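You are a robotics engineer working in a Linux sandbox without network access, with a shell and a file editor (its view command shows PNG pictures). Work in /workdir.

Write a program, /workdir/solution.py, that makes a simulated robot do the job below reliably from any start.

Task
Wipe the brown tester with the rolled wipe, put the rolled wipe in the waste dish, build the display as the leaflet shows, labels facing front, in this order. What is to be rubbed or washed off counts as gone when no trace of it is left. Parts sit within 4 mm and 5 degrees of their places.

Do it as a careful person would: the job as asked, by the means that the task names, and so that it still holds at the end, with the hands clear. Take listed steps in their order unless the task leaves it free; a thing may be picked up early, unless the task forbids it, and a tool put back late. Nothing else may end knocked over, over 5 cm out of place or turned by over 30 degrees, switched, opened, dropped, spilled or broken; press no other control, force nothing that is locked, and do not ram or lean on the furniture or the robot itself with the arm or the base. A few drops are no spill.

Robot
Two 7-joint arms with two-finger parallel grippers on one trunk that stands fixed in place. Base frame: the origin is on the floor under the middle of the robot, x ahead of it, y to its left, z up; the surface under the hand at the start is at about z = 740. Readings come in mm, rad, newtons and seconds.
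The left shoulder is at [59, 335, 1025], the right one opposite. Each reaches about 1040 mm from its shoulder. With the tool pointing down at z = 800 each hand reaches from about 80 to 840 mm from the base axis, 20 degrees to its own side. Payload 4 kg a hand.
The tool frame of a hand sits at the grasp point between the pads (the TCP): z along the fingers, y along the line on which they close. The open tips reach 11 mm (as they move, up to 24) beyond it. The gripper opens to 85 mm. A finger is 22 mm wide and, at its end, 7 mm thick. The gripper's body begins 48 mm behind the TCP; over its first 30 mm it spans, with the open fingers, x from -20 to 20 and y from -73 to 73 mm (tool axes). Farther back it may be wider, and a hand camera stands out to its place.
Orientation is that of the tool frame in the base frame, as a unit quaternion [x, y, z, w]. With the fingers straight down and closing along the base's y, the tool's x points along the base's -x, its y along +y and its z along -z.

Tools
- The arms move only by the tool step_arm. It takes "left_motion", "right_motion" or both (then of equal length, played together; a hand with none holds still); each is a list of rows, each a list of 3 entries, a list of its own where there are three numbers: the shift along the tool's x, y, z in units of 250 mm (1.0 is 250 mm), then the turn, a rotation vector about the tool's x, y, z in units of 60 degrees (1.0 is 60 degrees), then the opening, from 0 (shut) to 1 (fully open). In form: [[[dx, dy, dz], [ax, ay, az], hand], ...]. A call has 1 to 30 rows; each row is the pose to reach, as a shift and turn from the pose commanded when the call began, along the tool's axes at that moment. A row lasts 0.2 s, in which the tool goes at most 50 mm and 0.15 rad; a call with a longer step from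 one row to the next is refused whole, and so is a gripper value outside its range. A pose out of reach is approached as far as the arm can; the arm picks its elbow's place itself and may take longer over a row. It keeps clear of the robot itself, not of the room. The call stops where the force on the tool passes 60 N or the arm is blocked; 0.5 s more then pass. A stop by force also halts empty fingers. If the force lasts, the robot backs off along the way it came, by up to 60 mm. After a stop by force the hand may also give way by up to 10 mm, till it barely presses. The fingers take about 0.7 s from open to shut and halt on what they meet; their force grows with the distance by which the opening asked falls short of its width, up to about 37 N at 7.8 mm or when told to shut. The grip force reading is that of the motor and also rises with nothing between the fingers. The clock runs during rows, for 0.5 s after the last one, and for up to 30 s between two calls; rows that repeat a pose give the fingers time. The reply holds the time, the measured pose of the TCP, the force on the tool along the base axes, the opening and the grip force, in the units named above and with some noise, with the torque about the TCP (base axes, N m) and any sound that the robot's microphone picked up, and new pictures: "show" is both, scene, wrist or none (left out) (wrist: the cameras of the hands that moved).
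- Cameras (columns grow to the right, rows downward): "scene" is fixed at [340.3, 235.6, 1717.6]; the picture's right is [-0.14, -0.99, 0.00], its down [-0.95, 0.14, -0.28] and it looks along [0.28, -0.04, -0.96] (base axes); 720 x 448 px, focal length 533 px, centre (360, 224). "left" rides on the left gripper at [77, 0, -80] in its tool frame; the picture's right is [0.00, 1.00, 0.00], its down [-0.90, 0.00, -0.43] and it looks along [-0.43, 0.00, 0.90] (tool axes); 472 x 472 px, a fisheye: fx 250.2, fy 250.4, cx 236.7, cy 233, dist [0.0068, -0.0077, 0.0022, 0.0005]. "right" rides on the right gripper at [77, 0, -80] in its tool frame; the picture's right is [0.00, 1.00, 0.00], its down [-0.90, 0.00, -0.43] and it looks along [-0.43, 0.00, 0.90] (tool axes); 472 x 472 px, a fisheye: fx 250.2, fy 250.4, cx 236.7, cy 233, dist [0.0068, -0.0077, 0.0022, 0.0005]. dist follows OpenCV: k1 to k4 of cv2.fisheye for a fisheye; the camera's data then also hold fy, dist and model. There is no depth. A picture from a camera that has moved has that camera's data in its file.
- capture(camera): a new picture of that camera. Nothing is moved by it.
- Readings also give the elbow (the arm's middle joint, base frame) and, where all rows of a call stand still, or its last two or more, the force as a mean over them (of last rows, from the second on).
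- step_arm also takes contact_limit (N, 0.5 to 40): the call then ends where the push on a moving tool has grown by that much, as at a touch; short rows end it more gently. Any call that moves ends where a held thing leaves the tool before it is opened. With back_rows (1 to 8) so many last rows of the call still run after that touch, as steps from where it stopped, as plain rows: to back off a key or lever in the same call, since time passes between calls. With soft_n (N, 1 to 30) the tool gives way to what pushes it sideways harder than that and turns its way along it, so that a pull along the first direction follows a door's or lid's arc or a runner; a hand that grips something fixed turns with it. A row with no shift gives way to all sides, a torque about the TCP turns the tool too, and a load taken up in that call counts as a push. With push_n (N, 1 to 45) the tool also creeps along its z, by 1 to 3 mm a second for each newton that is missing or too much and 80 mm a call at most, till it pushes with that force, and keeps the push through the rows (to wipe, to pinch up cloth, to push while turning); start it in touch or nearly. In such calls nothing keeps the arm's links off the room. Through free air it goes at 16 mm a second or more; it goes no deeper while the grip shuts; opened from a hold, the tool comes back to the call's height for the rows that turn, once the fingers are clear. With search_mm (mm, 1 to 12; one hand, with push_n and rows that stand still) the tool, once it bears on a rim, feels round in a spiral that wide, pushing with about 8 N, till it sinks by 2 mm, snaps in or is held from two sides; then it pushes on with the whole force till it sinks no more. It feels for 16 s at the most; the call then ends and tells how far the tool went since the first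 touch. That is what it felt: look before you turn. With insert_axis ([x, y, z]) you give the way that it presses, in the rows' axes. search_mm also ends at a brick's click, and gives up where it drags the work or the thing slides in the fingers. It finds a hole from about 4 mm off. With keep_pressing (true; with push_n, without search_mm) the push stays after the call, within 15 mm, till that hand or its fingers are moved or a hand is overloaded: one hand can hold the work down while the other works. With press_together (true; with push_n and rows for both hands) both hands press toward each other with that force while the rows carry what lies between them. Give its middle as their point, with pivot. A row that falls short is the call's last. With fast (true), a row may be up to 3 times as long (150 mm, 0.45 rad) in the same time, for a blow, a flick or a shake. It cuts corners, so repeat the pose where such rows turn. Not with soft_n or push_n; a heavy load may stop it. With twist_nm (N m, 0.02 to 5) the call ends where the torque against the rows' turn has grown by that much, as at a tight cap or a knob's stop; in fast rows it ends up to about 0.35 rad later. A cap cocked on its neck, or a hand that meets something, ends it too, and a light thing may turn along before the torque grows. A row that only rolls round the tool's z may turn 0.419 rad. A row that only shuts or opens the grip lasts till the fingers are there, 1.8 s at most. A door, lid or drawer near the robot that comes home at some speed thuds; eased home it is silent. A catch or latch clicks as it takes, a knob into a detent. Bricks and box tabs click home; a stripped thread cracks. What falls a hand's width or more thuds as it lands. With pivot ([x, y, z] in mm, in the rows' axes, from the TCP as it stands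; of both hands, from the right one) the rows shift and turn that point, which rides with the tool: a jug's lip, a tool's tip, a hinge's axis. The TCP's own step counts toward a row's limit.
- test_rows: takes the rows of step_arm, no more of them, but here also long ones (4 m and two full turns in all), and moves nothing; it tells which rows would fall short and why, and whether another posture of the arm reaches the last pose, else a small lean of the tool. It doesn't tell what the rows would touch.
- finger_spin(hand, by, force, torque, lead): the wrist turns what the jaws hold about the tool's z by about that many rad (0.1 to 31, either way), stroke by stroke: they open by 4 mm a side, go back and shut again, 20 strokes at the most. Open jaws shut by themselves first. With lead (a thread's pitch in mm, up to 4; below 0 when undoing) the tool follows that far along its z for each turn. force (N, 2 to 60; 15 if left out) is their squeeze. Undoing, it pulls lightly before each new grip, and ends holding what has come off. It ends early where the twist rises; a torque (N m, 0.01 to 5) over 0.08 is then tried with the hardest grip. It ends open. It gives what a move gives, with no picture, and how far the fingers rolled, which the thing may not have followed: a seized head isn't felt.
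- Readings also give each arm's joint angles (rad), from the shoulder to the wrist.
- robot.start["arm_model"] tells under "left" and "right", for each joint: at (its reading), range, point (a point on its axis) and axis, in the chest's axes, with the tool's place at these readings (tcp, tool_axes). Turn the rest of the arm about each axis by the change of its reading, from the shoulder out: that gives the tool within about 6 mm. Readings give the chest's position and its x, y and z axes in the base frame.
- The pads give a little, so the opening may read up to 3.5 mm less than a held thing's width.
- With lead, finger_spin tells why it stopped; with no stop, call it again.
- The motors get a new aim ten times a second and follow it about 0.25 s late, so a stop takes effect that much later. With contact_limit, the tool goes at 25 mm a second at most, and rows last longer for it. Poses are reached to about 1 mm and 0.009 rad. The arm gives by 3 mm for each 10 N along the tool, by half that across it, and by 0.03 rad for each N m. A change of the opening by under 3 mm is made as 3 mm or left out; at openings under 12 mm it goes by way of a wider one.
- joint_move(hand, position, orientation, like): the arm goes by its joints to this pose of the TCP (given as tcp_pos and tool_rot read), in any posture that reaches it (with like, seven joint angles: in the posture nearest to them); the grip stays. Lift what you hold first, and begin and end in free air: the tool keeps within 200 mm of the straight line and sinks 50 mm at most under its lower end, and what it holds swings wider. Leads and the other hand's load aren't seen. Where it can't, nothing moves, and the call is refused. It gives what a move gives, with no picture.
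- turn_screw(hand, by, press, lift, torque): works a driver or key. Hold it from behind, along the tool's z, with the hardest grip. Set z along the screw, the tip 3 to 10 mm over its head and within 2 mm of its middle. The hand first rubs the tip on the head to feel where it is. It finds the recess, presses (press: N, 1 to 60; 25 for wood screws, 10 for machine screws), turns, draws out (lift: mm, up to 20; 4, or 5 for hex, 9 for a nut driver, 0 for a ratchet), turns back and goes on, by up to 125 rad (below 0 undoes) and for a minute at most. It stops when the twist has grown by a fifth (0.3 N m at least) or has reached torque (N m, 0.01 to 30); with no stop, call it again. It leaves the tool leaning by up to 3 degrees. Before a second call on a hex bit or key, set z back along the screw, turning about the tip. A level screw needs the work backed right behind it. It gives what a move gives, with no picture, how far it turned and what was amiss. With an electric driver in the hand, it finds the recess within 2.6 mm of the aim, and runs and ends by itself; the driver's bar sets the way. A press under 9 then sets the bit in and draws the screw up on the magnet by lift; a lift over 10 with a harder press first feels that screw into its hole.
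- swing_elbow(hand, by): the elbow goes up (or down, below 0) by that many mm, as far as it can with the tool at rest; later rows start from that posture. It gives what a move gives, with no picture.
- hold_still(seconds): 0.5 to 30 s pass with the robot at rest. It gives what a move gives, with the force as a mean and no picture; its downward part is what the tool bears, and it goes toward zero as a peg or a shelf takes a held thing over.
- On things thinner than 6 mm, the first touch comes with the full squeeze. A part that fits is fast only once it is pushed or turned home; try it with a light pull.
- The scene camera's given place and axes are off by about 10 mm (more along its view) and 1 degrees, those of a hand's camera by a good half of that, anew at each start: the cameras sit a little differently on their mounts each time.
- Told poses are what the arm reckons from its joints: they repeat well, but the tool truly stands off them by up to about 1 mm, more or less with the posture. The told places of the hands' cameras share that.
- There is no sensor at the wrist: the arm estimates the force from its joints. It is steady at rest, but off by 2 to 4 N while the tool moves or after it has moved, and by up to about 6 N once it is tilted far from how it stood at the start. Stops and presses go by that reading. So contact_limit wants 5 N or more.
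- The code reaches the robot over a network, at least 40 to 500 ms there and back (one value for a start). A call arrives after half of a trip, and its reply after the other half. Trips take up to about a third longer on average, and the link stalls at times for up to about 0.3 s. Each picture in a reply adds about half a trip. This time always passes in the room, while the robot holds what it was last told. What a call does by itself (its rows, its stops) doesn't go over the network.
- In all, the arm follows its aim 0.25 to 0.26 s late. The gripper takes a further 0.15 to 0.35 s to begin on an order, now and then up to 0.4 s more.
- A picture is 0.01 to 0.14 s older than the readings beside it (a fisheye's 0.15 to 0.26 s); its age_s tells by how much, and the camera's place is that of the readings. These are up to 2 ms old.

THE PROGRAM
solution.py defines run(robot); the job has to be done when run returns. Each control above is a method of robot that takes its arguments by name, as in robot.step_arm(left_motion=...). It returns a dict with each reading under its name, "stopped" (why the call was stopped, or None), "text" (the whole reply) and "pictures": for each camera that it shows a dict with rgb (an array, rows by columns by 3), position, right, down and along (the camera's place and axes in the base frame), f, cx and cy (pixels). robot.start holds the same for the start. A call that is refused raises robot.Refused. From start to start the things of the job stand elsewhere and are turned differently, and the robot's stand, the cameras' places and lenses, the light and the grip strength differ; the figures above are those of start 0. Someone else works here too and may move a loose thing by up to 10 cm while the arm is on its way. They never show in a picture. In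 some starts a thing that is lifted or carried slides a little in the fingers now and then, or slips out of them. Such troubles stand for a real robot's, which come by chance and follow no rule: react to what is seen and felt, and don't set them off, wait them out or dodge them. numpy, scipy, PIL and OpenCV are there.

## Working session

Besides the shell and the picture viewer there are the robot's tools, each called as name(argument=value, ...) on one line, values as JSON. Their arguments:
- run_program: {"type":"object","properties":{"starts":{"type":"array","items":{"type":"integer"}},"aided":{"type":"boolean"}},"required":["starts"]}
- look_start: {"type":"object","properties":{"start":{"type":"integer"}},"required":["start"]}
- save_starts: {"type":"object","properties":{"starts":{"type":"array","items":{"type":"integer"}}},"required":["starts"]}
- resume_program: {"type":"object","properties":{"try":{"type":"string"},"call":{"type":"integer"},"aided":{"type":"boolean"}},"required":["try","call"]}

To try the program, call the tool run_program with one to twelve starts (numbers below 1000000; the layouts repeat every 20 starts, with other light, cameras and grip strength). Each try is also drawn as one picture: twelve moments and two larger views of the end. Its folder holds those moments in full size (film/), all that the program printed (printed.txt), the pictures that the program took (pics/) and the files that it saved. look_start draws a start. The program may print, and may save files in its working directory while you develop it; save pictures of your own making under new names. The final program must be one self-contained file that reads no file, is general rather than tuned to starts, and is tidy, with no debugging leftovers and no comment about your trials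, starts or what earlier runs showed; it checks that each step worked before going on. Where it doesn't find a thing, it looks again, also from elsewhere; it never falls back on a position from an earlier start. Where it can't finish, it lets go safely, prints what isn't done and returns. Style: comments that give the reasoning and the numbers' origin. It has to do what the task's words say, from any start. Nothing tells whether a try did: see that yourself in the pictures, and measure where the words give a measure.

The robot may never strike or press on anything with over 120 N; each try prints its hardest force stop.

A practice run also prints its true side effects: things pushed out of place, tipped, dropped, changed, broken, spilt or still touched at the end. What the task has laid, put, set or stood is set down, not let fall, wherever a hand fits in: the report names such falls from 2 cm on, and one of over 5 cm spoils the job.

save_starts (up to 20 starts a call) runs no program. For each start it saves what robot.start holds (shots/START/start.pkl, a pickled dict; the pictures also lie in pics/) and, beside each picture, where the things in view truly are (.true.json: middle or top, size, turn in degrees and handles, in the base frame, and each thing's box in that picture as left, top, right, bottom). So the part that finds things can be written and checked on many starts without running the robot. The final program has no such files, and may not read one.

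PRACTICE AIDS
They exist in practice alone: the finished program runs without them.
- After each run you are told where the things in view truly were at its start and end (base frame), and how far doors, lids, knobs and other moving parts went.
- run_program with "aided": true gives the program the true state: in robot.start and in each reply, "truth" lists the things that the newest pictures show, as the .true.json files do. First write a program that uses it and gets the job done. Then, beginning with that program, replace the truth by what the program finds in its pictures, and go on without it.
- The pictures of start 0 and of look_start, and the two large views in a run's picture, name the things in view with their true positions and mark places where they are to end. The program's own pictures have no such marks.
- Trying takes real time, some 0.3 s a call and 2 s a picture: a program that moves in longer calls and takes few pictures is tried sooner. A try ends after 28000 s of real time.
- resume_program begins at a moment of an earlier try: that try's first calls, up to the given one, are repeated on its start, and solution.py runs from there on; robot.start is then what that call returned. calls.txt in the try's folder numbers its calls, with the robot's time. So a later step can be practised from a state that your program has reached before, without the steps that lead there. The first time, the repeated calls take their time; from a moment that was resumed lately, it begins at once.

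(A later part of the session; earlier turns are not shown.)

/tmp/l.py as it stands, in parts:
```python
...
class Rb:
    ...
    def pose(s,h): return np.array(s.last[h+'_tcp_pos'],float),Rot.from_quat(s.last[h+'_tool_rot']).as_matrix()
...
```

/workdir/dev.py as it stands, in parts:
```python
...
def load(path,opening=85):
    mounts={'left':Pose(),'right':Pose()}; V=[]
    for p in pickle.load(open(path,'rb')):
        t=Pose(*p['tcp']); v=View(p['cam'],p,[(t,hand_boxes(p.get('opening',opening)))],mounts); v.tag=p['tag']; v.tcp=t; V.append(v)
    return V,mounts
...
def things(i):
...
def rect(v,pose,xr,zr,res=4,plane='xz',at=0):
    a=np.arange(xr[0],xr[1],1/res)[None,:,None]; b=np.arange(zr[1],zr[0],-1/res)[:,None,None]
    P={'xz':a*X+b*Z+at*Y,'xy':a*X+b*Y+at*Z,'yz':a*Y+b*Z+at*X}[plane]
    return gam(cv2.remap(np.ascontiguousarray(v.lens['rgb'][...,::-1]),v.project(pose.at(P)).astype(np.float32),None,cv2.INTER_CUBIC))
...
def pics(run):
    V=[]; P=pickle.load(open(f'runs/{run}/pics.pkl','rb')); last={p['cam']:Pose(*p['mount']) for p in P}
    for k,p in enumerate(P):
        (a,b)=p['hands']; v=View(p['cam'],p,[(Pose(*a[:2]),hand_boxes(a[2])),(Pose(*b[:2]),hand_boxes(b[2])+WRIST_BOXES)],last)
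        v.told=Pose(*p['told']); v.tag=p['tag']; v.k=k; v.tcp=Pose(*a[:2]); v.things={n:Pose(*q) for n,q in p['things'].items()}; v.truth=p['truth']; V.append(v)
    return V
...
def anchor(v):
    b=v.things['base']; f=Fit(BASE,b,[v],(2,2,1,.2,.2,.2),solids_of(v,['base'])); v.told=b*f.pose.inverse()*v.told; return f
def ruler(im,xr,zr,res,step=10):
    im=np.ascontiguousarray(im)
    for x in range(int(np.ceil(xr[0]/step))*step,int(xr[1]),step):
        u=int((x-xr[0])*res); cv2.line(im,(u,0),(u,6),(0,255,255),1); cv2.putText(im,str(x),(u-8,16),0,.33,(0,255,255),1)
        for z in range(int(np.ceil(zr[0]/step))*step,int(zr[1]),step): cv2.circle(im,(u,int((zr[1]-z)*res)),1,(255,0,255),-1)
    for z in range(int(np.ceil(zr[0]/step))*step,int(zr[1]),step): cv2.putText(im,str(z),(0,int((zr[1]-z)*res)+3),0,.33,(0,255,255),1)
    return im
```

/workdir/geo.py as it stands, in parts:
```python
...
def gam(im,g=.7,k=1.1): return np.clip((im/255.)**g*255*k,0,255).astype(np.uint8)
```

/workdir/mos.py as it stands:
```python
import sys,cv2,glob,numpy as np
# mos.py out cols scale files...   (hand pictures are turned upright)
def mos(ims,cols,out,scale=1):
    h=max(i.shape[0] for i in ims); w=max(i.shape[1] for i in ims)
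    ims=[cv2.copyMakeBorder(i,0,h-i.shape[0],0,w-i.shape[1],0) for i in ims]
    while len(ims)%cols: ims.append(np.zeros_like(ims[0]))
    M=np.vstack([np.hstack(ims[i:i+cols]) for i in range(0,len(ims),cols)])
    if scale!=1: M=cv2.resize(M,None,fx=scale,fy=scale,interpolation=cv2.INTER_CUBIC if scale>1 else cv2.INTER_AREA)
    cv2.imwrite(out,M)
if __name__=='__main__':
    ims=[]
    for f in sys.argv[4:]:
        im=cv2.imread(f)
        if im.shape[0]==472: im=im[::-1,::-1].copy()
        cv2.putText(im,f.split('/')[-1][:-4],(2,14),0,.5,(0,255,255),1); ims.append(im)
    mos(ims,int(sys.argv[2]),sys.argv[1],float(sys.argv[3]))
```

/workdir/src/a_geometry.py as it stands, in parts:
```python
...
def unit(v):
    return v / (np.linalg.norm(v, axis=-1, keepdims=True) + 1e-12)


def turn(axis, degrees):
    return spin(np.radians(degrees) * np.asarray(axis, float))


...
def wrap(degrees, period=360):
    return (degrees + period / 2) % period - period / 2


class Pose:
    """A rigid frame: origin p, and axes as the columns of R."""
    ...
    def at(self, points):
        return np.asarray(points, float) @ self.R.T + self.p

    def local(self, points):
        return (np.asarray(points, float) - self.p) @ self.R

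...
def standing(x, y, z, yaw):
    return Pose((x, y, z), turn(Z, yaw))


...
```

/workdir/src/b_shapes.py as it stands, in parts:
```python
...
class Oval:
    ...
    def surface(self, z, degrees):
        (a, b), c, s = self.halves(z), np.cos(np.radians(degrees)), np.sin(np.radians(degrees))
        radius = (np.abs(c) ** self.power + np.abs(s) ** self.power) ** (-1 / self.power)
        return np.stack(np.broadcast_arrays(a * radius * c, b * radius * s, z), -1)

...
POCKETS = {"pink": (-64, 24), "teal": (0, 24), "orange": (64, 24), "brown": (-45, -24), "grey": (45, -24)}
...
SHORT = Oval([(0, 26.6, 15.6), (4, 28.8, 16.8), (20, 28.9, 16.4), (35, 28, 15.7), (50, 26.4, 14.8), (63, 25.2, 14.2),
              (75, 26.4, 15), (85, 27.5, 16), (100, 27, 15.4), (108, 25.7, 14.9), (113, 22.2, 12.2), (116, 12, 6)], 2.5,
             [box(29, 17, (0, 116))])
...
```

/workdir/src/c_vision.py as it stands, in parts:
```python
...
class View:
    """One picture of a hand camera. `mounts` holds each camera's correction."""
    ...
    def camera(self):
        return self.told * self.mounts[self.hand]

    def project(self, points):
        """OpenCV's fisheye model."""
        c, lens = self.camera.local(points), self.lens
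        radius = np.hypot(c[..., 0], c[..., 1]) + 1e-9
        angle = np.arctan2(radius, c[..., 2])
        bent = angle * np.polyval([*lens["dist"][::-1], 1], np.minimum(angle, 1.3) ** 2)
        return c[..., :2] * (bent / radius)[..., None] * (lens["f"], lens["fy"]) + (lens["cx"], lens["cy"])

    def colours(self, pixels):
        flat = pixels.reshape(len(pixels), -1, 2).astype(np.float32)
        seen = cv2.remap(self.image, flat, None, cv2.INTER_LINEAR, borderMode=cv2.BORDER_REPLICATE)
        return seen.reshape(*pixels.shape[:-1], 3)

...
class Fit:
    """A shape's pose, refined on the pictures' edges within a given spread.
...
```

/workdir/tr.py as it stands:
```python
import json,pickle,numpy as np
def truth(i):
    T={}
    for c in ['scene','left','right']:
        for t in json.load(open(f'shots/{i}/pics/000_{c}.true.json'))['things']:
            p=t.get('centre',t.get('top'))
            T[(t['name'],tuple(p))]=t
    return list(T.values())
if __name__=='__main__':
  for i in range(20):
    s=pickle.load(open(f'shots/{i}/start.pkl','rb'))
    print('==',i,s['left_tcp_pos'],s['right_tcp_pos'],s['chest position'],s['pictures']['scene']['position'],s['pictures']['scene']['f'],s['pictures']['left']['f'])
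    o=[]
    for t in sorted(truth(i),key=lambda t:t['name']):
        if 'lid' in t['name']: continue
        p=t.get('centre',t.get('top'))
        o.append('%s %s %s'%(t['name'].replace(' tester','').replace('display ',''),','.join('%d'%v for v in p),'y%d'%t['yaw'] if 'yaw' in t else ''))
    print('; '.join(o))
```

View /workdir/runs/020_start13/film.png

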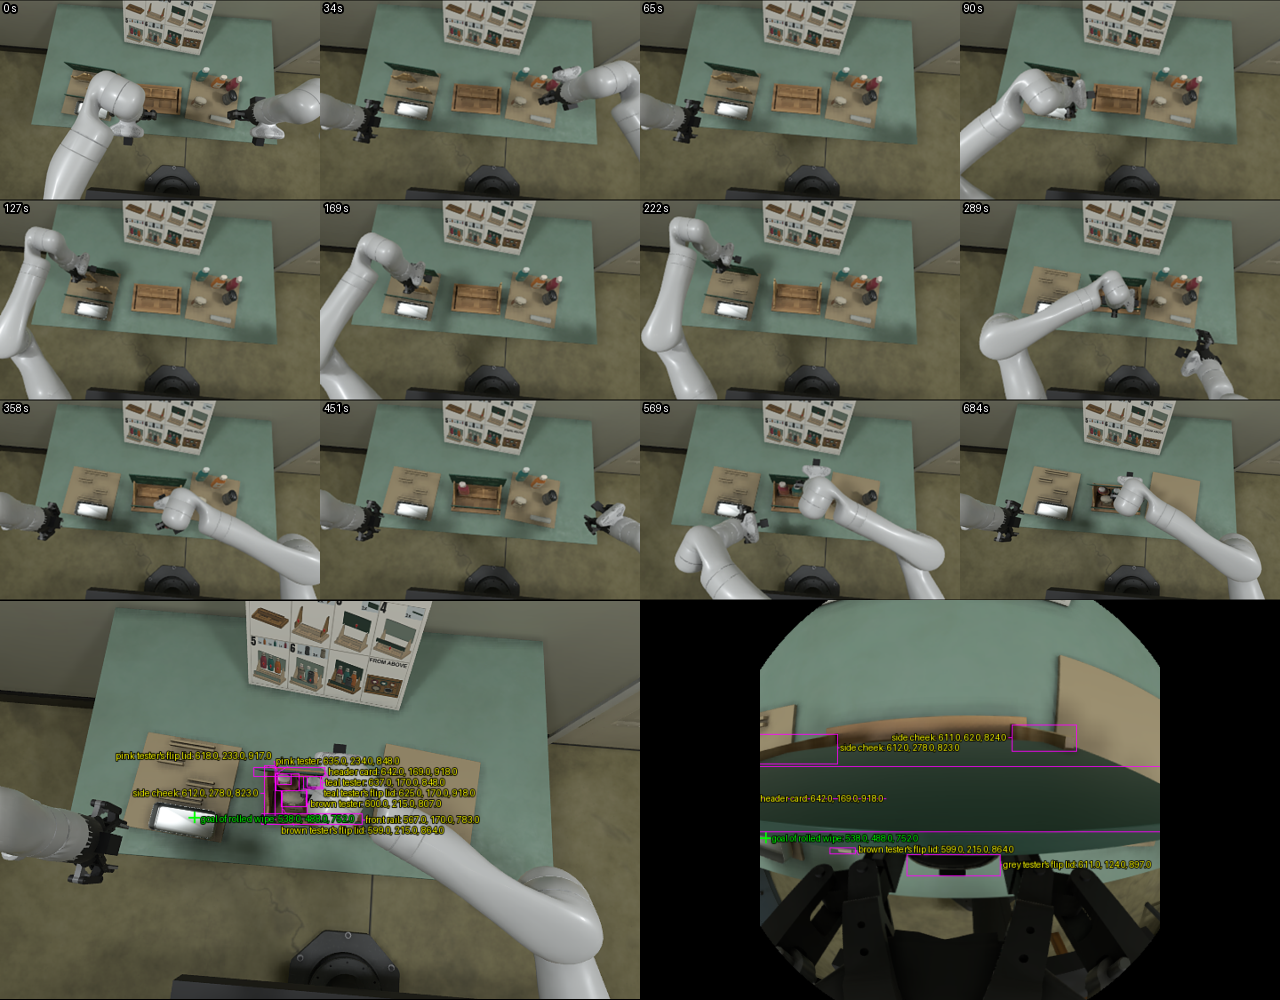

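```bash
cd /workdir; for s in 13 18; do grep -E "^ *[0-9.]+ #" runs/020_start$s/log.txt | grep -v "FIT\|pic " | tail -24 | cut -c1-260; echo; done
```

```text
 655.0 #272   look/travel   R26 [650.8 -77.6 928.2] o44.8 F[-1.3 -1.5  1.2] q[ 0.5  1.1 -0.8  1.1  1.6  1.8  1.9] 
 655.8 #273 READ_LABEL grey 0.89 yaw -162
 655.8 #273 PLAN grey right tilt 12 width 53 -> (600.1 125.3 754.0 y-90.1 t0.0)
 662.3 #274   pick/travel   R26 [ 650.6 -147.   925.4] o68.8 F[ 0.3 -0.2 -0.2] q[ 0.2  1.  -0.9  1.1  1.2  1.6 -0.8] 
 666.0 #275   pick/travel   R15 [ 650.6 -182.5  923.5] o68.8 F[ 0.3 -0.4 -0.6] q[ 0.   0.9 -0.8  1.   0.8  1.5 -2. ] 
 668.4 #277   pick/move   R4 [ 650.1 -182.2  863.5] o68.8 F[-0.7 -1.   0.6] q[ 0.   1.  -0.8  1.1  0.9  1.4 -2.1] 
 670.4 #279   settle/move   R2 [ 650.2 -182.3  863.9] o68.8 F[-0.7 -1.   0.6] q[ 0.   1.  -0.8  1.1  0.9  1.4 -2.1] 
 671.4 #280   settle/move   R2 [ 649.4 -183.5  863.7] o68.8 F[0.  0.3 0.3] q[ 0.   1.  -0.8  1.1  0.9  1.4 -2.1] 
 672.5 #281   settle/move   R2 [ 649.4 -182.8  863.9] o68.8 F[0. 0. 0.] q[ 0.   1.  -0.8  1.1  0.9  1.4 -2.1] 
 674.3 #282   pick/set_opening   R1 [ 649.  -182.8  863.6] o54.7 F[0.1 0.  0.5] q[ 0.   1.  -0.8  1.1  0.9  1.4 -2.1] 
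 675.8 #283   pick/move   R4 [ 648.7 -182.6  885.2] o54.7 F[-1.  -0.1 -2.8] q[ 0.   1.  -0.8  1.1  0.9  1.4 -2. ] 
 675.8 #283     TRUTH grey tester [650.0, -185.0, 801.0] -162.0 -> [650.0, -185.0, 822.0] -162.0 tilt 0
 682.9 #284   place/travel   R30 [581.9 125.1 912.7] o54.7 F[-1.5 -1.9 10.6] q[ 0.5  1.1 -1.   0.8  1.1  1.5 -1.2] 
 682.9 #284     TRUTH grey tester [650.0, -185.0, 822.0] -162.0 -> [580.0, 125.0, 850.0] -90.0 tilt 5
 683.9 #285   place/travel   R2 [604.8 124.6 902.4] o54.4 F[ 5.8 -0.5 16.9] q[ 0.5  1.1 -1.   0.8  1.1  1.4 -1.1] 
 683.9 #285     TRUTH header card [677.0, 170.0, 897.0] -90.0 -> [643.0, 169.0, 918.0] -90.0 tilt 14
 683.9 #285     TRUTH front rail [574.0, 171.0, 782.0] -90.0 -> [567.0, 170.0, 783.0] -90.0 tilt 16
 683.9 #285     TRUTH pink tester [651.0, 234.0, 847.0] -91.0 -> [638.0, 234.0, 848.0] -91.0 tilt 11
 683.9 #285     TRUTH teal tester [647.0, 170.0, 847.0] -91.0 -> [636.0, 169.0, 848.0] -91.0 tilt 9
 683.9 #285     TRUTH orange tester [649.0, 106.0, 847.0] -89.0 -> [640.0, 106.0, 848.0] -90.0 tilt 8
 683.9 #285     TRUTH grey tester [580.0, 125.0, 850.0] -90.0 -> [587.0, 125.0, 846.0] -90.0 tilt 26
 683.9 #285 EXC in place Trouble the right arm fell short of its aim
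 683.9 #285 EXC in install Trouble the right arm fell short of its aim
 683.9 #285 END

 631.1 #238   place/move  {'contact_limit': 8} L4 [646.5 -44.1 922.9] o29.7 F[ 1.3 -0.4  1.1] q[ 0.3  1.1 -0.9  0.8  1.   1.4 -1. ] stopped in row 4 (left hand): the force on the tool changed by as much as was asked; the commanded pose now lies on the row's li
 631.1 #238     TRUTH orange tester [650.0, -44.0, 857.0] -89.0 -> [650.0, -44.0, 847.0] -89.0 tilt 0
 632.6 #239   release/set_opening   L1 [646.5 -44.2 922.9] o45.6 F[ 1.4 -0.4  0.9] q[ 0.3  1.1 -0.9  0.8  1.   1.4 -1. ] 
 634.4 #240   release/withdraw   L5 [646.2 -44.5 983.1] o45.6 F[ 1.6 -1.  -2.3] q[ 0.4  1.  -0.9  0.6  0.9  1.6 -0.9] 
 636.2 #241   look/travel   R4 [508.2 -58.7 970.1] o45.6 F[-0.2  0.6  2.3] q[-0.2  0.5 -1.2  2.1  1.6  0.6  2.1] 
 638.6 #243 INSPECT orange [2.  3.9] off [ 0.6 -1.6  0.6 -0.   0.3  3.9]
 638.6 #243 INSTALL orange done
 645.2 #244   park/travel   L27 [ 449.3  519.4 1010.3] o45.6 F[ 1.3 -3.5 -0.9] q[-1.1  0.5 -0.9  1.6  0.4  1.3 -1.4] 
 647.8 #245   look/travel   R8 [524.8 -89.3 877.3] o45.6 F[-1.7 -0.4  1.1] q[ 0.4  0.9 -0.7  2.1  1.8  1.4  1.8] 
 648.9 #246 READ_LABEL brown 1.00 yaw -105
 648.9 #246 PLAN brown right tilt 0 width 53 -> (599.9 66.7 753.8 y-90.0 t0.0)
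 654.9 #247   pick/travel   R20 [ 603.2 -187.6  923.2] o68.3 F[-1.   0.3  0. ] q[-0.2  0.9 -1.   1.2  0.8  1.4  2.1] 
 658.0 #249   pick/move   R4 [ 603.3 -188.6  863.4] o68.3 F[-1.4  1.2  2.4] q[-0.2  1.  -1.   1.3  0.8  1.3  2.1] 
 660.6 #251   settle/move   R2 [ 603.3 -188.5  863.6] o68.3 F[-0.9  1.1  1.5] q[-0.2  1.  -1.   1.3  0.8  1.3  2.1] 
 661.9 #252   settle/move   R2 [ 603.3 -188.5  863.7] o68.3 F[-0.9  1.   1.5] q[-0.2  1.  -1.   1.3  0.8  1.3  2.1] 
 663.2 #253   settle/move   R2 [ 602.7 -189.3  863.7] o68.3 F[-0.3  2.5  0.7] q[-0.2  1.  -1.   1.3  0.8  1.3  2.1] 
 665.4 #254   pick/set_opening   R1 [ 602.7 -189.2  863.9] o54.8 F[-0.4  2.1  0.5] q[-0.2  1.  -1.   1.3  0.8  1.3  2.1] 
 667.0 #255   pick/move   R4 [ 603.2 -188.9  886.6] o54.8 F[-1.1 -0.7 -2.6] q[-0.2  1.  -1.   1.3  0.8  1.3  2.1] 
 667.0 #255     TRUTH brown tester [604.0, -191.0, 801.0] -105.0 -> [604.0, -190.0, 823.0] -105.0 tilt 0
 674.4 #256   place/travel   R30 [606.4  66.9 907.1] o54.8 F[ 5.1  0.7 23.7] q[ 0.4  1.1 -1.   0.6  0.8  1.6  2.2] 
 674.4 #256     TRUTH brown tester [604.0, -190.0, 823.0] -105.0 -> [592.0, 65.0, 847.0] -89.0 tilt 18
 674.4 #256 EXC in place Trouble the right arm fell short of its aim
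 674.4 #256 EXC in install Trouble the right arm fell short of its aim
 674.4 #256 END
```

```bash
cd /workdir; for s in 3 4 5 9 11 13 16 18; do echo "== $s"; grep -E "PLAN|GAUGE|INSPECT|FIND_AGAIN|EXC|DROPPED" runs/020_start$s/log.txt | grep -E "^ *[0-9.]+ #" | sed -E 's/^ *[0-9.]+ #[0-9]+ //; s/ +/ /g; s/PLAN /\n/; s/-> .*//; s/GAUGE slide/G/; s/INSPECT [a-z ]+/I/; s/off .*//; s/tilt /t/; s/width /w/' | tr '\n' '~' | sed 's/~~/\n/g; s/~/ /g'; echo; done
```

```text
== 3
 first cheek left t12 w6  G [-0.3 0.1 0.3 0.1 -0.1 -0.3] I[0.5 0.6] 
second cheek left t0 w6  G [-0.7 -0.1 0.3 -0.1 0.2 -0.2] I[0.3 0.4] 
header left t12 w4  G [ 0.5 0.8 -0.9 0.1 -0.1 -0.1] I[0.7 0.1] 
rail left t0 w4  G [ 0.2 0.3 -0.2 0. 0.1 0.1] I[2.1 1.8] 
pink right t12 w29  G [ 1.1 0.7 1.8 0.2 0.1 -0.7] I[0.7 2.8] 
teal right t12 w29  G [ 0.5 0.6 1.3 0. 0.3 -0.5] I[0.5 2.8] 
orange right t12 w29  G [ 0.1 0.2 1. -0.1 0.3 -0.4] I[1.1 3.6] 
brown right t0 w53  G [-1.1 -1.3 0.9 -0.3 0.4 -0.6] I[1.2 2.9] 
grey right t12 w53  G [ 0.5 0.1 0.1 0.1 -0.6 -0.4] I[1.3 2.7]  
== 4
 first cheek left t12 w6  G [ 0.5 0.4 -3.2 0.1 -3. -0. ] I[0.1 0.3] 
second cheek left t0 w6  G [-0.7 0.1 -0.1 -0.1 0.3 0.1] I[0.4 0.1] 
header left t12 w4  G [-1.2 0.7 1.1 -0.1 0.3 -0. ] I[0.8 1.4] 
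rail left t0 w4  G [-0.2 0.2 0.3 -0. 0.4 0. ] I[1.8 2.9] 
pink right t12 w29  G [-0.8 -0.3 -1.8 -0. 0.5 -0.3] I[1.1 0.7] 
teal right t12 w29  G [ 0.1 -0.2 -0.5 -0.2 0.1 -0.7] I[0.9 2.3] 
orange right t12 w29  G [-0.9 -0.2 0.3 0.1 0.8 -0.9] I[1.5 4.1] 
orange left t12 w29  G [ 0.7 0.4 -5.1 -0.2 0.9 1.5] I[1.8 5. ] 
orange left t12 w29  G [-0.9 0. 0.5 0. 0.3 0. ] I[1.3 0.6] 
brown right t12 w53  G [-0.1 -0.3 -0.5 0.1 0.1 -0.9] I[0.9 3.7] 
grey right t12 w53  G [ 0.1 -0.4 -1.1 -0. -0.5 -0.4] I[2.7 0.8]  
== 5
 first cheek left t0 w6  G [ 1.4 -0.4 -3.4 0. -2.2 -0.2] I[0.3 0.2] 
second cheek left t0 w6  G [-0.8 -0.5 0. -0. 0.3 -0.2] I[0.9 0.3] 
header left t0 w4  G [-0.3 -0.2 0.3 -0.2 0.1 -0.2] I[1.2 0.3] 
rail left t0 w4  EXC in gauge Trouble the right arm fell short of its aim EXC in place Trouble the right arm fell short of its aim EXC in install Trouble the right arm fell short of its aim 
== 9
 first cheek left t0 w6  G [ 1.2 -0.1 0.1 -0. 0.2 -0.2] I[0.3 0.2] 
second cheek left t0 w6  G [ 0.7 0.2 0.2 -0. -0. -0.1] I[0.6 0.3] 
header left t0 w4  G [ 0.6 -1. 0.3 -0.3 -0.2 -0.3] I[0.9 0.2] 
rail left t0 w4  G [ 0.8 -1. -2. -0.1 -0.3 -0.1] I[1.2 0.9] 
pink right t24 w29  G [-1.5 -1.2 0.8 0. -0.5 -0.6] I[1.5 1.1] 
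teal right t24 w29  G [ 4.8 -0.6 -4.5 -0.1 -0.6 0.4] I[1.1 3.5] 
orange right t12 w29  G [-0.4 -0.2 1.1 -0.3 0.1 -0.7] I[1.7 3.9] 
brown left t12 w53  G [-0.5 0.1 0.6 -0.2 -0.1 1.1] I[1.3 1.7] 
grey right t12 w53  G [ 3.1 -1.1 -0.6 -0.3 2.2 0.9] I[1.6 2.5]  
== 11
 first cheek left t12 w6  G [-0.9 0.8 0.2 0.1 0.2 0.1] I[0.5 0.3] 
second cheek left t0 w6  G [-0.9 0.4 0.8 0.2 -0.2 0.1] I[1. 0.2] 
header left t12 w4  G [-1.3 0.2 -0.1 -0.1 0.2 -0.1] I[1.1 1. ] 
rail left t0 w4  G [ 0.2 -0. 0.8 -0. -0.1 0.1] I[1.6 2.2] 
pink right t24 w29  G [-0.8 -0.3 1.1 -0.4 -0. -0. ] I[1.4 1.2] 
teal right t12 w29  G [-0.9 -0.4 0.4 -0.3 -0. -0.5] I[1. 2.6] 
orange right t12 w29  G [-0.5 -0.7 0.8 -0.4 0.2 -0.3] I[0.9 3.6] 
brown right t12 w53  G [ 5. -0.1 -0.3 0.2 -1.8 -1.3] I[1.2 2.6] 
grey right t12 w53  DROPPED grey install/place/travel/play [array([ 451.6, 520.6, 1012.8]), array([ 651.1, -267.7, 1089.1])] EXC in place Dropped the grey is not where it was EXC in find_again Trouble the grey can't be found EXC in install Trouble the grey can't be found 
== 13
 first cheek left t0 w6  G [ 0.2 0.5 -0.1 0.1 0.2 0. ] I[0.5 0.3] 
second cheek left t0 w6  G [-0.4 0.5 0.5 -0. 0.4 -0. ] I[0.4 0.1] 
header left t0 w4  G [ 0.3 -0.8 0.1 -0.2 0. -0.1] I[0.9 0.4] 
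rail left t0 w4  G [ 0.5 -0.5 0.4 -0.1 0. -0.1] I[1.3 0.8] 
pink right t0 w29  G [-0.5 0.6 1.2 0.2 0.2 -0. ] I[195.1 150.2] 
pink left t12 w29  G [ 1.4 0. 0.5 -0.3 -0.3 1.4] I[1.4 3.6] 
teal left t24 w29  G [-0.7 0.1 -0.1 -0.1 0. 0.7] I[1.5 1.2] 
orange right t24 w29  G [ 0.4 -0.6 0.7 -0.4 -0.3 0.4] I[0.9 1.8] 
brown left t12 w53  G [-0.1 0.4 -0.2 -0.2 -0.6 1.3] I[1. 3.5] 
grey right t12 w53  EXC in place Trouble the right arm fell short of its aim EXC in install Trouble the right arm fell short of its aim 
== 16
 first cheek left t0 w6  G [ 1.6 -0.2 -0.2 -0. 0.3 -0.2] I[0.8 0.2] 
second cheek left t0 w6  G [ 0.4 -0.2 -0.1 -0.1 0.4 -0.3] I[0.7 0.2] 
header left t0 w4  G [-0.7 -0.7 -0.6 -0.4 0.3 -0.3] I[0.2 1.3] 
rail left t0 w4  G [-0.4 -1.3 1.4 -0.1 -1.3 -0.2] I[4.8 2.8] 
rail left t0 w4  G [ 0.1 -1.3 1.7 -0.1 -1.1 -0.2] EXC in place Trouble the rail won't go in EXC in install Trouble the rail won't go in 
== 18
 first cheek left t12 w6  G [ 0.1 0.9 0.5 0.1 -0.4 -0.2] I[0.8 0.4] 
second cheek left t0 w6  G [-0.5 1.2 -0.1 -0. 0.2 -0. ] I[0.1 0.7] 
header left t12 w4  G [-0.4 -0.5 -0.7 -0. 0. -0.3] I[0.9 0.4] 
rail left t0 w4  G [ 0.9 -0.7 -1. -0. -0.1 -0.1] I[1.6 0.8] 
pink right t12 w29  G [-0.5 -0.3 1.8 -0.2 0.3 -0.8] I[0.7 1.7] 
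teal right t12 w29  G [-0.4 -0.1 1.1 0.1 0.4 -0.7] I[0.8 3.2] 
orange right t12 w29  G [ 0.6 -0.4 0.2 0.2 -0.1 -0.6] EXC in inspect Moved the base is not where it was FIND_AGAIN base(623.9 21.7 739.8 y-90.0 t0.0)
orange left t12 w29  G [ 0.7 1. 0.8 -0. 0.1 0.8] I[2. 3.9] 
brown right t0 w53  EXC in place Trouble the right arm fell short of its aim EXC in install Trouble the right arm fell short of its aim 
```

```bash
cd /workdir; cat > t20.py <<'E'
from dev import *
# yaw estimate vs truth at every picture with a tester
for s in (3,4,9,11,13,18):
    V=pics(f'020_start{s}'); print('start',s)
    for n in POCKETS:
        o=[]
        for k,v in enumerate(V[:-1]):
            t=[t for t in v.truth if t['name']==n+' tester']
            if not t or n not in V[k+1].things: continue
            tag=v.tag.split('/'); e=V[k+1].things[n]; p=v.things.get(n)
            key='pick' if 'pick' in tag else 'gauge' if 'gauge' in tag else 'insp' if 'inspect' in tag else None
            if key and v.tag.split('/')[-2]!='look' and np.linalg.norm((e.p-v.tcp.p)[:2])<40: o.append('%s %.0f/%.1f'%(key,t[0]['yaw'],wrap(e.yaw-t[0]['yaw'],180)))
        print('  ',n,' | '.join(o))
E
python3 t20.py; python3 -c "
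import pickle;p=pickle.load(open('/workdir/runs/020_start3/pics.pkl','rb'));print([t for t in p[-1]['truth'] if 'tester' in t['name']][0])"
```

```text
start 3
   pink pick -98/1.2 | gauge -91/0.9 | insp -90/-2.8
   teal pick -77/-0.4 | gauge -90/0.1 | insp -89/-3.6
   orange pick -84/-0.5 | gauge -89/-1.1 | insp -88/-5.6
   brown pick -96/0.5 | gauge -90/-0.2 | insp -90/-2.7
   grey pick -79/0.7 | gauge -91/1.0
start 4
   pink pick -99/-0.9 | gauge -88/-2.0 | insp -87/-3.4
   teal pick -78/-0.8 | gauge -90/-0.0 | insp -89/-3.1
   orange pick -85/-0.7 | gauge -90/0.3 | insp -89/-5.0 | pick -89/-7.4 | pick -89/-1.2 | gauge -85/-4.9 | insp -86/1.0 | pick -86/4.0 | pick -86/-3.7 | gauge -93/2.8 | insp -94/4.6
   brown gauge -50/0.6 | insp -50/0.6 | pick -50/0.5 | gauge -91/1.1 | insp -91/-2.7
   grey pick -80/-0.8 | gauge -89/-1.0
start 9
   pink pick -108/0.2 | gauge -90/0.2 | insp -88/-1.1
   teal pick -87/0.1 | gauge -93/3.2 | insp -93/-0.4
   orange pick -94/-1.4 | gauge -88/-2.2 | insp -88/-5.6
   brown gauge -106/-0.9 | insp -106/-0.9 | pick -106/-1.0 | gauge -89/-0.9 | insp -92/3.4
   grey pick -89/0.4 | gauge -89/-0.9
start 11
   pink pick -96/-0.6 | gauge -90/0.3 | insp -89/-2.1
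   teal pick -75/-1.1 | gauge -89/-1.3 | insp -89/-3.4
   orange pick -82/-2.1 | gauge -87/-2.9 | insp -87/-6.5
   brown gauge -61/0.6 | insp -61/0.6 | pick -61/-0.6 | gauge -89/-1.0 | insp -90/-2.6
   grey pick -77/-0.4 | pick -77/-1.5
start 13
   pink pick 172/-0.8 | gauge 120/0.0 | insp 120/-0.3 | pick 120/-1.2 | gauge -89/-1.4 | insp -91/4.4
   teal pick -85/-0.9 | gauge -90/-0.1 | insp -91/1.7
   orange pick -92/-0.6 | gauge -88/-2.2 | insp -89/-2.8
   brown gauge -104/-0.9 | pick -104/-0.9 | gauge -89/-1.5 | insp -91/3.5
   grey pick -162/-0.3
start 18
   pink pick -107/1.8 | gauge -92/1.8 | insp -91/-0.7
   teal pick -86/0.9 | gauge -91/0.9 | insp -90/-3.0
   orange pick -93/-1.7 | gauge -89/-1.2 | insp -88/-2.2 | pick -88/-2.3 | pick -88/-2.1 | gauge -88/-1.8 | insp -88/1.8
   brown gauge -105/-0.7 | insp -105/-0.7 | pick -105/-0.8
   grey 
{'name': 'brown tester', 'centre': [602.0, 65.0, 807.0], 'size': [59.0, 34.0, 105.0], 'yaw': -90.0, 'tilt': 0, 'foot_top_z': [754.0, 859.0]}
```

```bash
cd /workdir; for s in 3 4 5 9 11 13 16 18; do echo "== $s"; grep -E "TRUTH|SURVEY" runs/020_start$s/log.txt | grep -B100 SURVEY | grep TRUTH | cut -c1-200; done; grep -E "^ *[0-9.]+ #" runs/020_start16/log.txt | grep -E "#12[5-9] |#13[0-9] " | cut -c1-210
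```

```text
== 3
== 4
== 5
== 9
== 11
== 13
== 16
== 18
 305.6 #125   release/set_opening   L1 [574.  119.9 809.1] o14.0 F[ 0.2 -0.3  0.5] q[-0.1  1.2 -1.2  1.4  1.1  1.4  0.5] 
 307.3 #126   release/withdraw   L5 [573.2 119.7 869.2] o14.0 F[ 1.  -0.5  0.5] q[-0.1  1.1 -1.3  1.3  1.   1.5  0.5] 
 309.1 #127   look/travel   R5 [420.  186.9 898.2] o85.1 F[ 1.2 -5.5  4. ] q[ 1.1  1.1 -0.7  1.6  1.8  1.6  1.7] 
 310.0 #128   pic 40 right
 310.0 #128   FIT refit_from_two_sides/anchored BASE [40] sup 0.65 n 280 (624.5 119.4 738.8 y-90.2 t0.1) d [ 0.4 -0.2 -1.2 -0.1 -0.  -0. ]
 311.0 #129   pic 41 left
 311.0 #129   FIT refit_from_two_sides/anchored BASE [41] sup 0.64 n 319 (625.4 120.0 739.5 y-90.1 t0.0) d [-0.2  0.7 -0.5 -0.   0.   0. ]
 311.0 #129   FIT refit_from_two_sides/refit RAIL [40, 41] sup 0.56 n 149 (572.7 119.7 770.8 y-90.3 t2.8) d [-0.7 -0.2  2.3  1.4 -2.   0.2]
 311.0 #129 INSPECT rail [4.8 2.8] off [ 0.2 -0.   4.8  1.4 -2.4 -0.1]
 311.0 #129 PLAN rail left tilt 0 width 4 -> (572.7 120.0 766.0 y-90.1 t0.0)
 317.3 #130   park/travel   R26 [ 434.9 -166.5  955.1] o85.1 F[ 4.1 -3.9  2.3] q[-0.4  0.4 -1.3  2.3  1.3  0.9 -0.5] 
 323.4 #131   park/travel   R27 [ 450.1 -519.8 1011.1] o85.1 F[0.3 0.6 0.4] q[-1.1  0.5 -1.   1.5  0.5  1.3 -1.5] 
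 324.9 #132   pick/travel   L4 [571.3 121.6 873.1] o14.0 F[ 0.7 -0.7  0.3] q[-0.2  1.1 -1.3  1.4  1.1  1.4  0.5] 
 325.8 #133   pic 42 left
 325.8 #133   FIT pick/refit RAIL [42] sup 0.49 n 73 (573.3 119.7 770.8 y-90.6 t2.4) d [ 0.   0.6  0.  -1.2 -0.  -0.4]
 327.4 #134   pick/move   L4 [572.4 121.6 812.8] o14.0 F[-0.9 -1.5  1.9] q[-0.2  1.2 -1.2  1.4  1.1  1.3  0.5] 
 328.3 #135   pic 43 left
 328.3 #135   FIT pick/refit RAIL [43] sup 0.59 n 48 (572.3 119.8 770.8 y-90.2 t2.4) d [ 0.  -1.   0.  -0.2 -0.   0.5]
 329.5 #136   settle/move   L2 [571.5 122.2 813.2] o14.0 F[-0.2 -1.7  1.7] q[-0.2  1.2 -1.2  1.4  1.1  1.3  0.5] 
 330.6 #137   settle/move   L2 [572.2 121.8 812.9] o14.0 F[-0.1 -1.7  2.4] q[-0.2  1.2 -1.2  1.4  1.1  1.3  0.5] 
 331.7 #138   settle/move   L2 [572.5 121.8 814.2] o14.0 F[ 0.1 -1.4  2.3] q[-0.2  1.2 -1.2  1.4  1.1  1.3  0.5] 
 333.2 #139   pick/set_opening   L1 [572.4 121.8 814.1] o3.9 F[ 0.1 -1.5  2.3] q[-0.2  1.2 -1.2  1.4  1.1  1.3  0.5] 
```

```bash
cd /workdir; cat > t21.py <<'E'
from dev import *
ims=[]
for s,k in((16,40),(3,None),(4,None)):
    V=pics(f'020_start{s}')
    if k is None: k=[v.k for v in V if 'inspect' in v.tag and 'look' in v.tag][3]
    v=V[k]; anchor(v); g=v.things['base']*standing(0,-52,26,0)
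    a=rect(v,g,(-135,135),(-30,50),4,at=-2); ims.append(ruler(a,(-135,135),(-30,50),4))
cv2.imwrite('v/a.png',np.vstack(ims))
E
python3 t21.py
```

```text
(no output)
```

View /workdir/v/a.png

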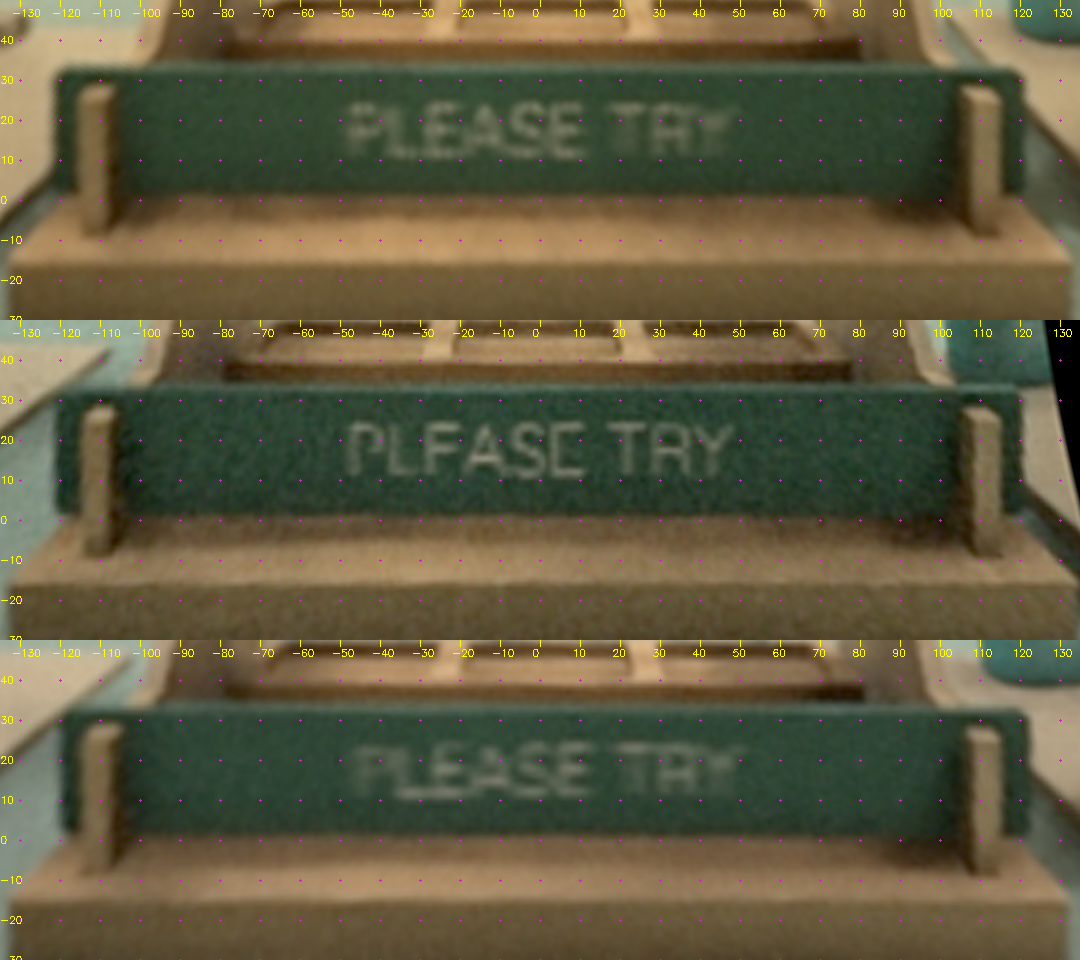

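```bash
cd /workdir; cat > t22.py <<'E'
from dev import *
rows=[]
for s in (0,20,60,120):
    P=pickle.load(open(f'runs/014_start{s}/pics.pkl','rb'))
    L=[p for p in P if p['cam']=='left'][1:8]
    rows.append(np.hstack([cv2.resize(gam(np.ascontiguousarray(p['rgb'][130:330,90:370,::-1].transpose(1,0,2))),None,fx=1,fy=1) for p in L]))
print(P[0].keys(), [ (p['cam'],p.get('tag')) for p in P])
cv2.imwrite('v/a.png',np.vstack(rows))
E
python3 t22.py
```

```text
dict_keys(['position', 'right', 'down', 'along', 'f', 'cx', 'cy', 'fy', 'dist', 'model', 'age_s', 'rgb', 'tag', 'cam', 'tcp']) [('right', ''), ('right', ''), ('left', ''), ('left', ''), ('left', ''), ('left', ''), ('left', ''), ('left', ''), ('left', ''), ('left', ''), ('right', ''), ('right', '')]
```

View /workdir/v/a.png

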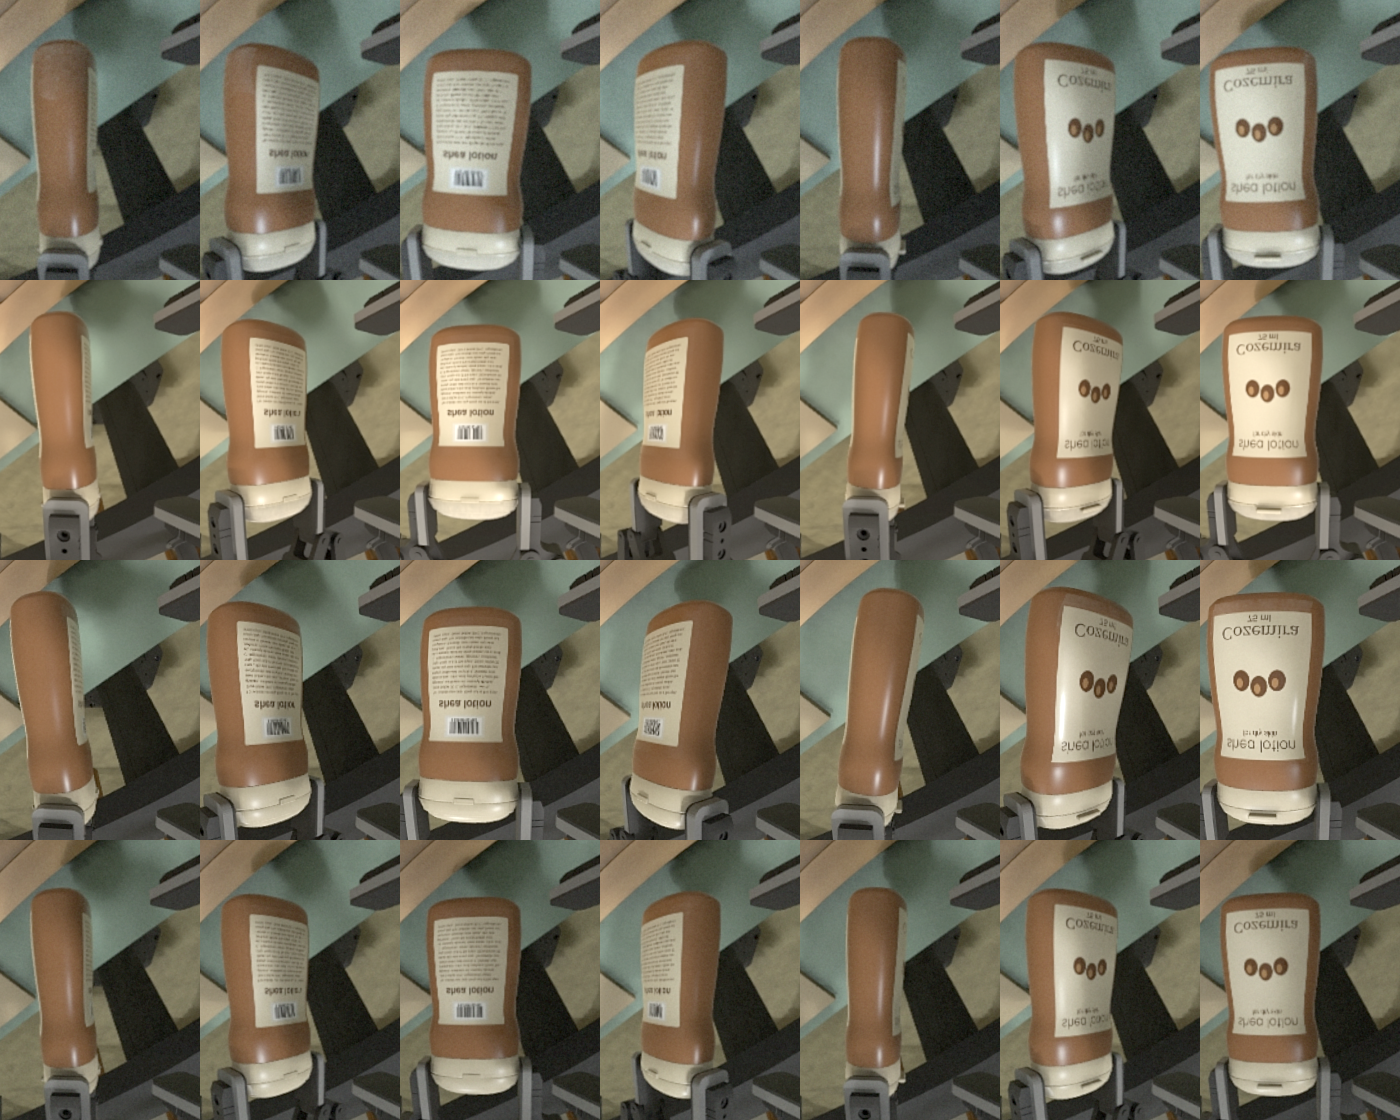

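```bash
cd /workdir; cat > t23.py <<'E'
from dev import *
def unwrap(v,pose,zs=np.arange(0,116,1.),an=np.arange(0,360,2.)):
    pts=SHORT.surface(zs[:,None],an); n=unit(np.cross(SHORT.surface(zs[:,None],an+1)-pts,pts-SHORT.surface(zs[:,None]-1,an)))
    f=(unit(pose.local(v.camera.p)-pts)*n).sum(-1); return v.colours(v.project(pose.at(pts))),f
T=turn(Z,-45)@turn(X,50)@turn(Z,-15); a=T@Z
out={}
for s in (0,20,40,60,80,120,140):
    V,M=load(f'runs/014_start{s}/pics.pkl'); L=[v for v in V if v.hand=='left'][1:8]; res=[]; shift=None
    for k,v in enumerate(L):
        g=Pose((540,130,800),turn(a,270-45*k)@T)
        c=v.camera.R
        cand=[shift] if shift is not None else [c@(x,y,0) for x in(-8,-4,0,4,8) for y in (-8,-4,0,4,8)]
        f=max((Fit(SHORT,g+d,[v],(4,4,4,3,3,2),windows=(6,4,3,2,1.5,1,1)) for d in cand),key=lambda f:f.support)
        shift=f.pose.p-g.p; res.append((v,f.pose)); print(s,k,round(f.support,2),end='; ')
    print(); out[s]=[(v.lens,v.told.p,v.told.R,p.p,p.R) for v,p in res]
pickle.dump(out,open('v/dust014.pkl','wb'))
E
python3 t23.py
cat > t24.py <<'E'
from dev import *
out=pickle.load(open('v/dust014.pkl','rb')); M={'left':Pose()}
zs=np.arange(0,112,1.); an=np.arange(-45,315,1.5)
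pts=SHORT.surface(zs[:,None],an); n=unit(np.cross(SHORT.surface(zs[:,None],an+1)-pts,pts-SHORT.surface(zs[:,None]-1,an)))
ims=[]
for s,L in out.items():
    acc=0;w=0
    for lens,tp,tR,p,R in L:
        v=View('left',lens,[],M); pose=Pose(p,R); f=(unit(pose.local(v.camera.p)-pts)*n).sum(-1); ww=np.clip(f-.3,0,1)**4+1e-9
        acc=acc+v.colours(v.project(pose.at(pts)))*ww[...,None]; w=w+ww
    c=acc/w[...,None]; b=cv2.GaussianBlur(c,(0,0),1); r=np.log(b[...,2]/b[...,0]); m=np.percentile(r,25)
    hm=cv2.applyColorMap(np.clip((r-m+.2)/.9*255,0,255).astype(np.uint8),cv2.COLORMAP_TURBO)
    im=np.hstack([gam(c[...,::-1].astype(np.uint8)),hm])[::-1]; im=np.ascontiguousarray(cv2.resize(im,None,fx=1.5,fy=1.7)); cv2.putText(im,'%d %.2f'%(s,m),(3,14),0,.5,(0,255,255),1); ims.append(im)
ims.append(ims[0]*0)
cv2.imwrite('v/a.png',np.hstack([np.vstack(ims[:4]),np.vstack(ims[4:])]))
E
python3 t24.py
```

```text
0 0 0.57; 0 1 0.69; 0 2 0.73; 0 3 0.61; 0 4 0.5; 0 5 0.68; 0 6 0.75; 
20 0 0.62; 20 1 0.72; 20 2 0.36; 20 3 0.19; 20 4 0.21; 20 5 0.22; 20 6 0.57; 
40 0 0.67; 40 1 0.75; 40 2 0.32; 40 3 0.23; 40 4 0.24; 40 5 0.21; 40 6 0.45; 
60 0 0.69; 60 1 0.21; 60 2 0.19; 60 3 0.22; 60 4 0.11; 60 5 0.19; 60 6 0.3; 
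80 0 0.58; 80 1 0.64; 80 2 0.69; 80 3 0.58; 80 4 0.53; 80 5 0.63; 80 6 0.7; 
120 0 0.67; 120 1 0.73; 120 2 0.29; 120 3 0.25; 120 4 0.23; 120 5 0.26; 120 6 0.43; 
140 0 0.24; 140 1 0.25; 140 2 0.17; 140 3 0.16; 140 4 0.15; 140 5 0.2; 140 6 0.26; 
```

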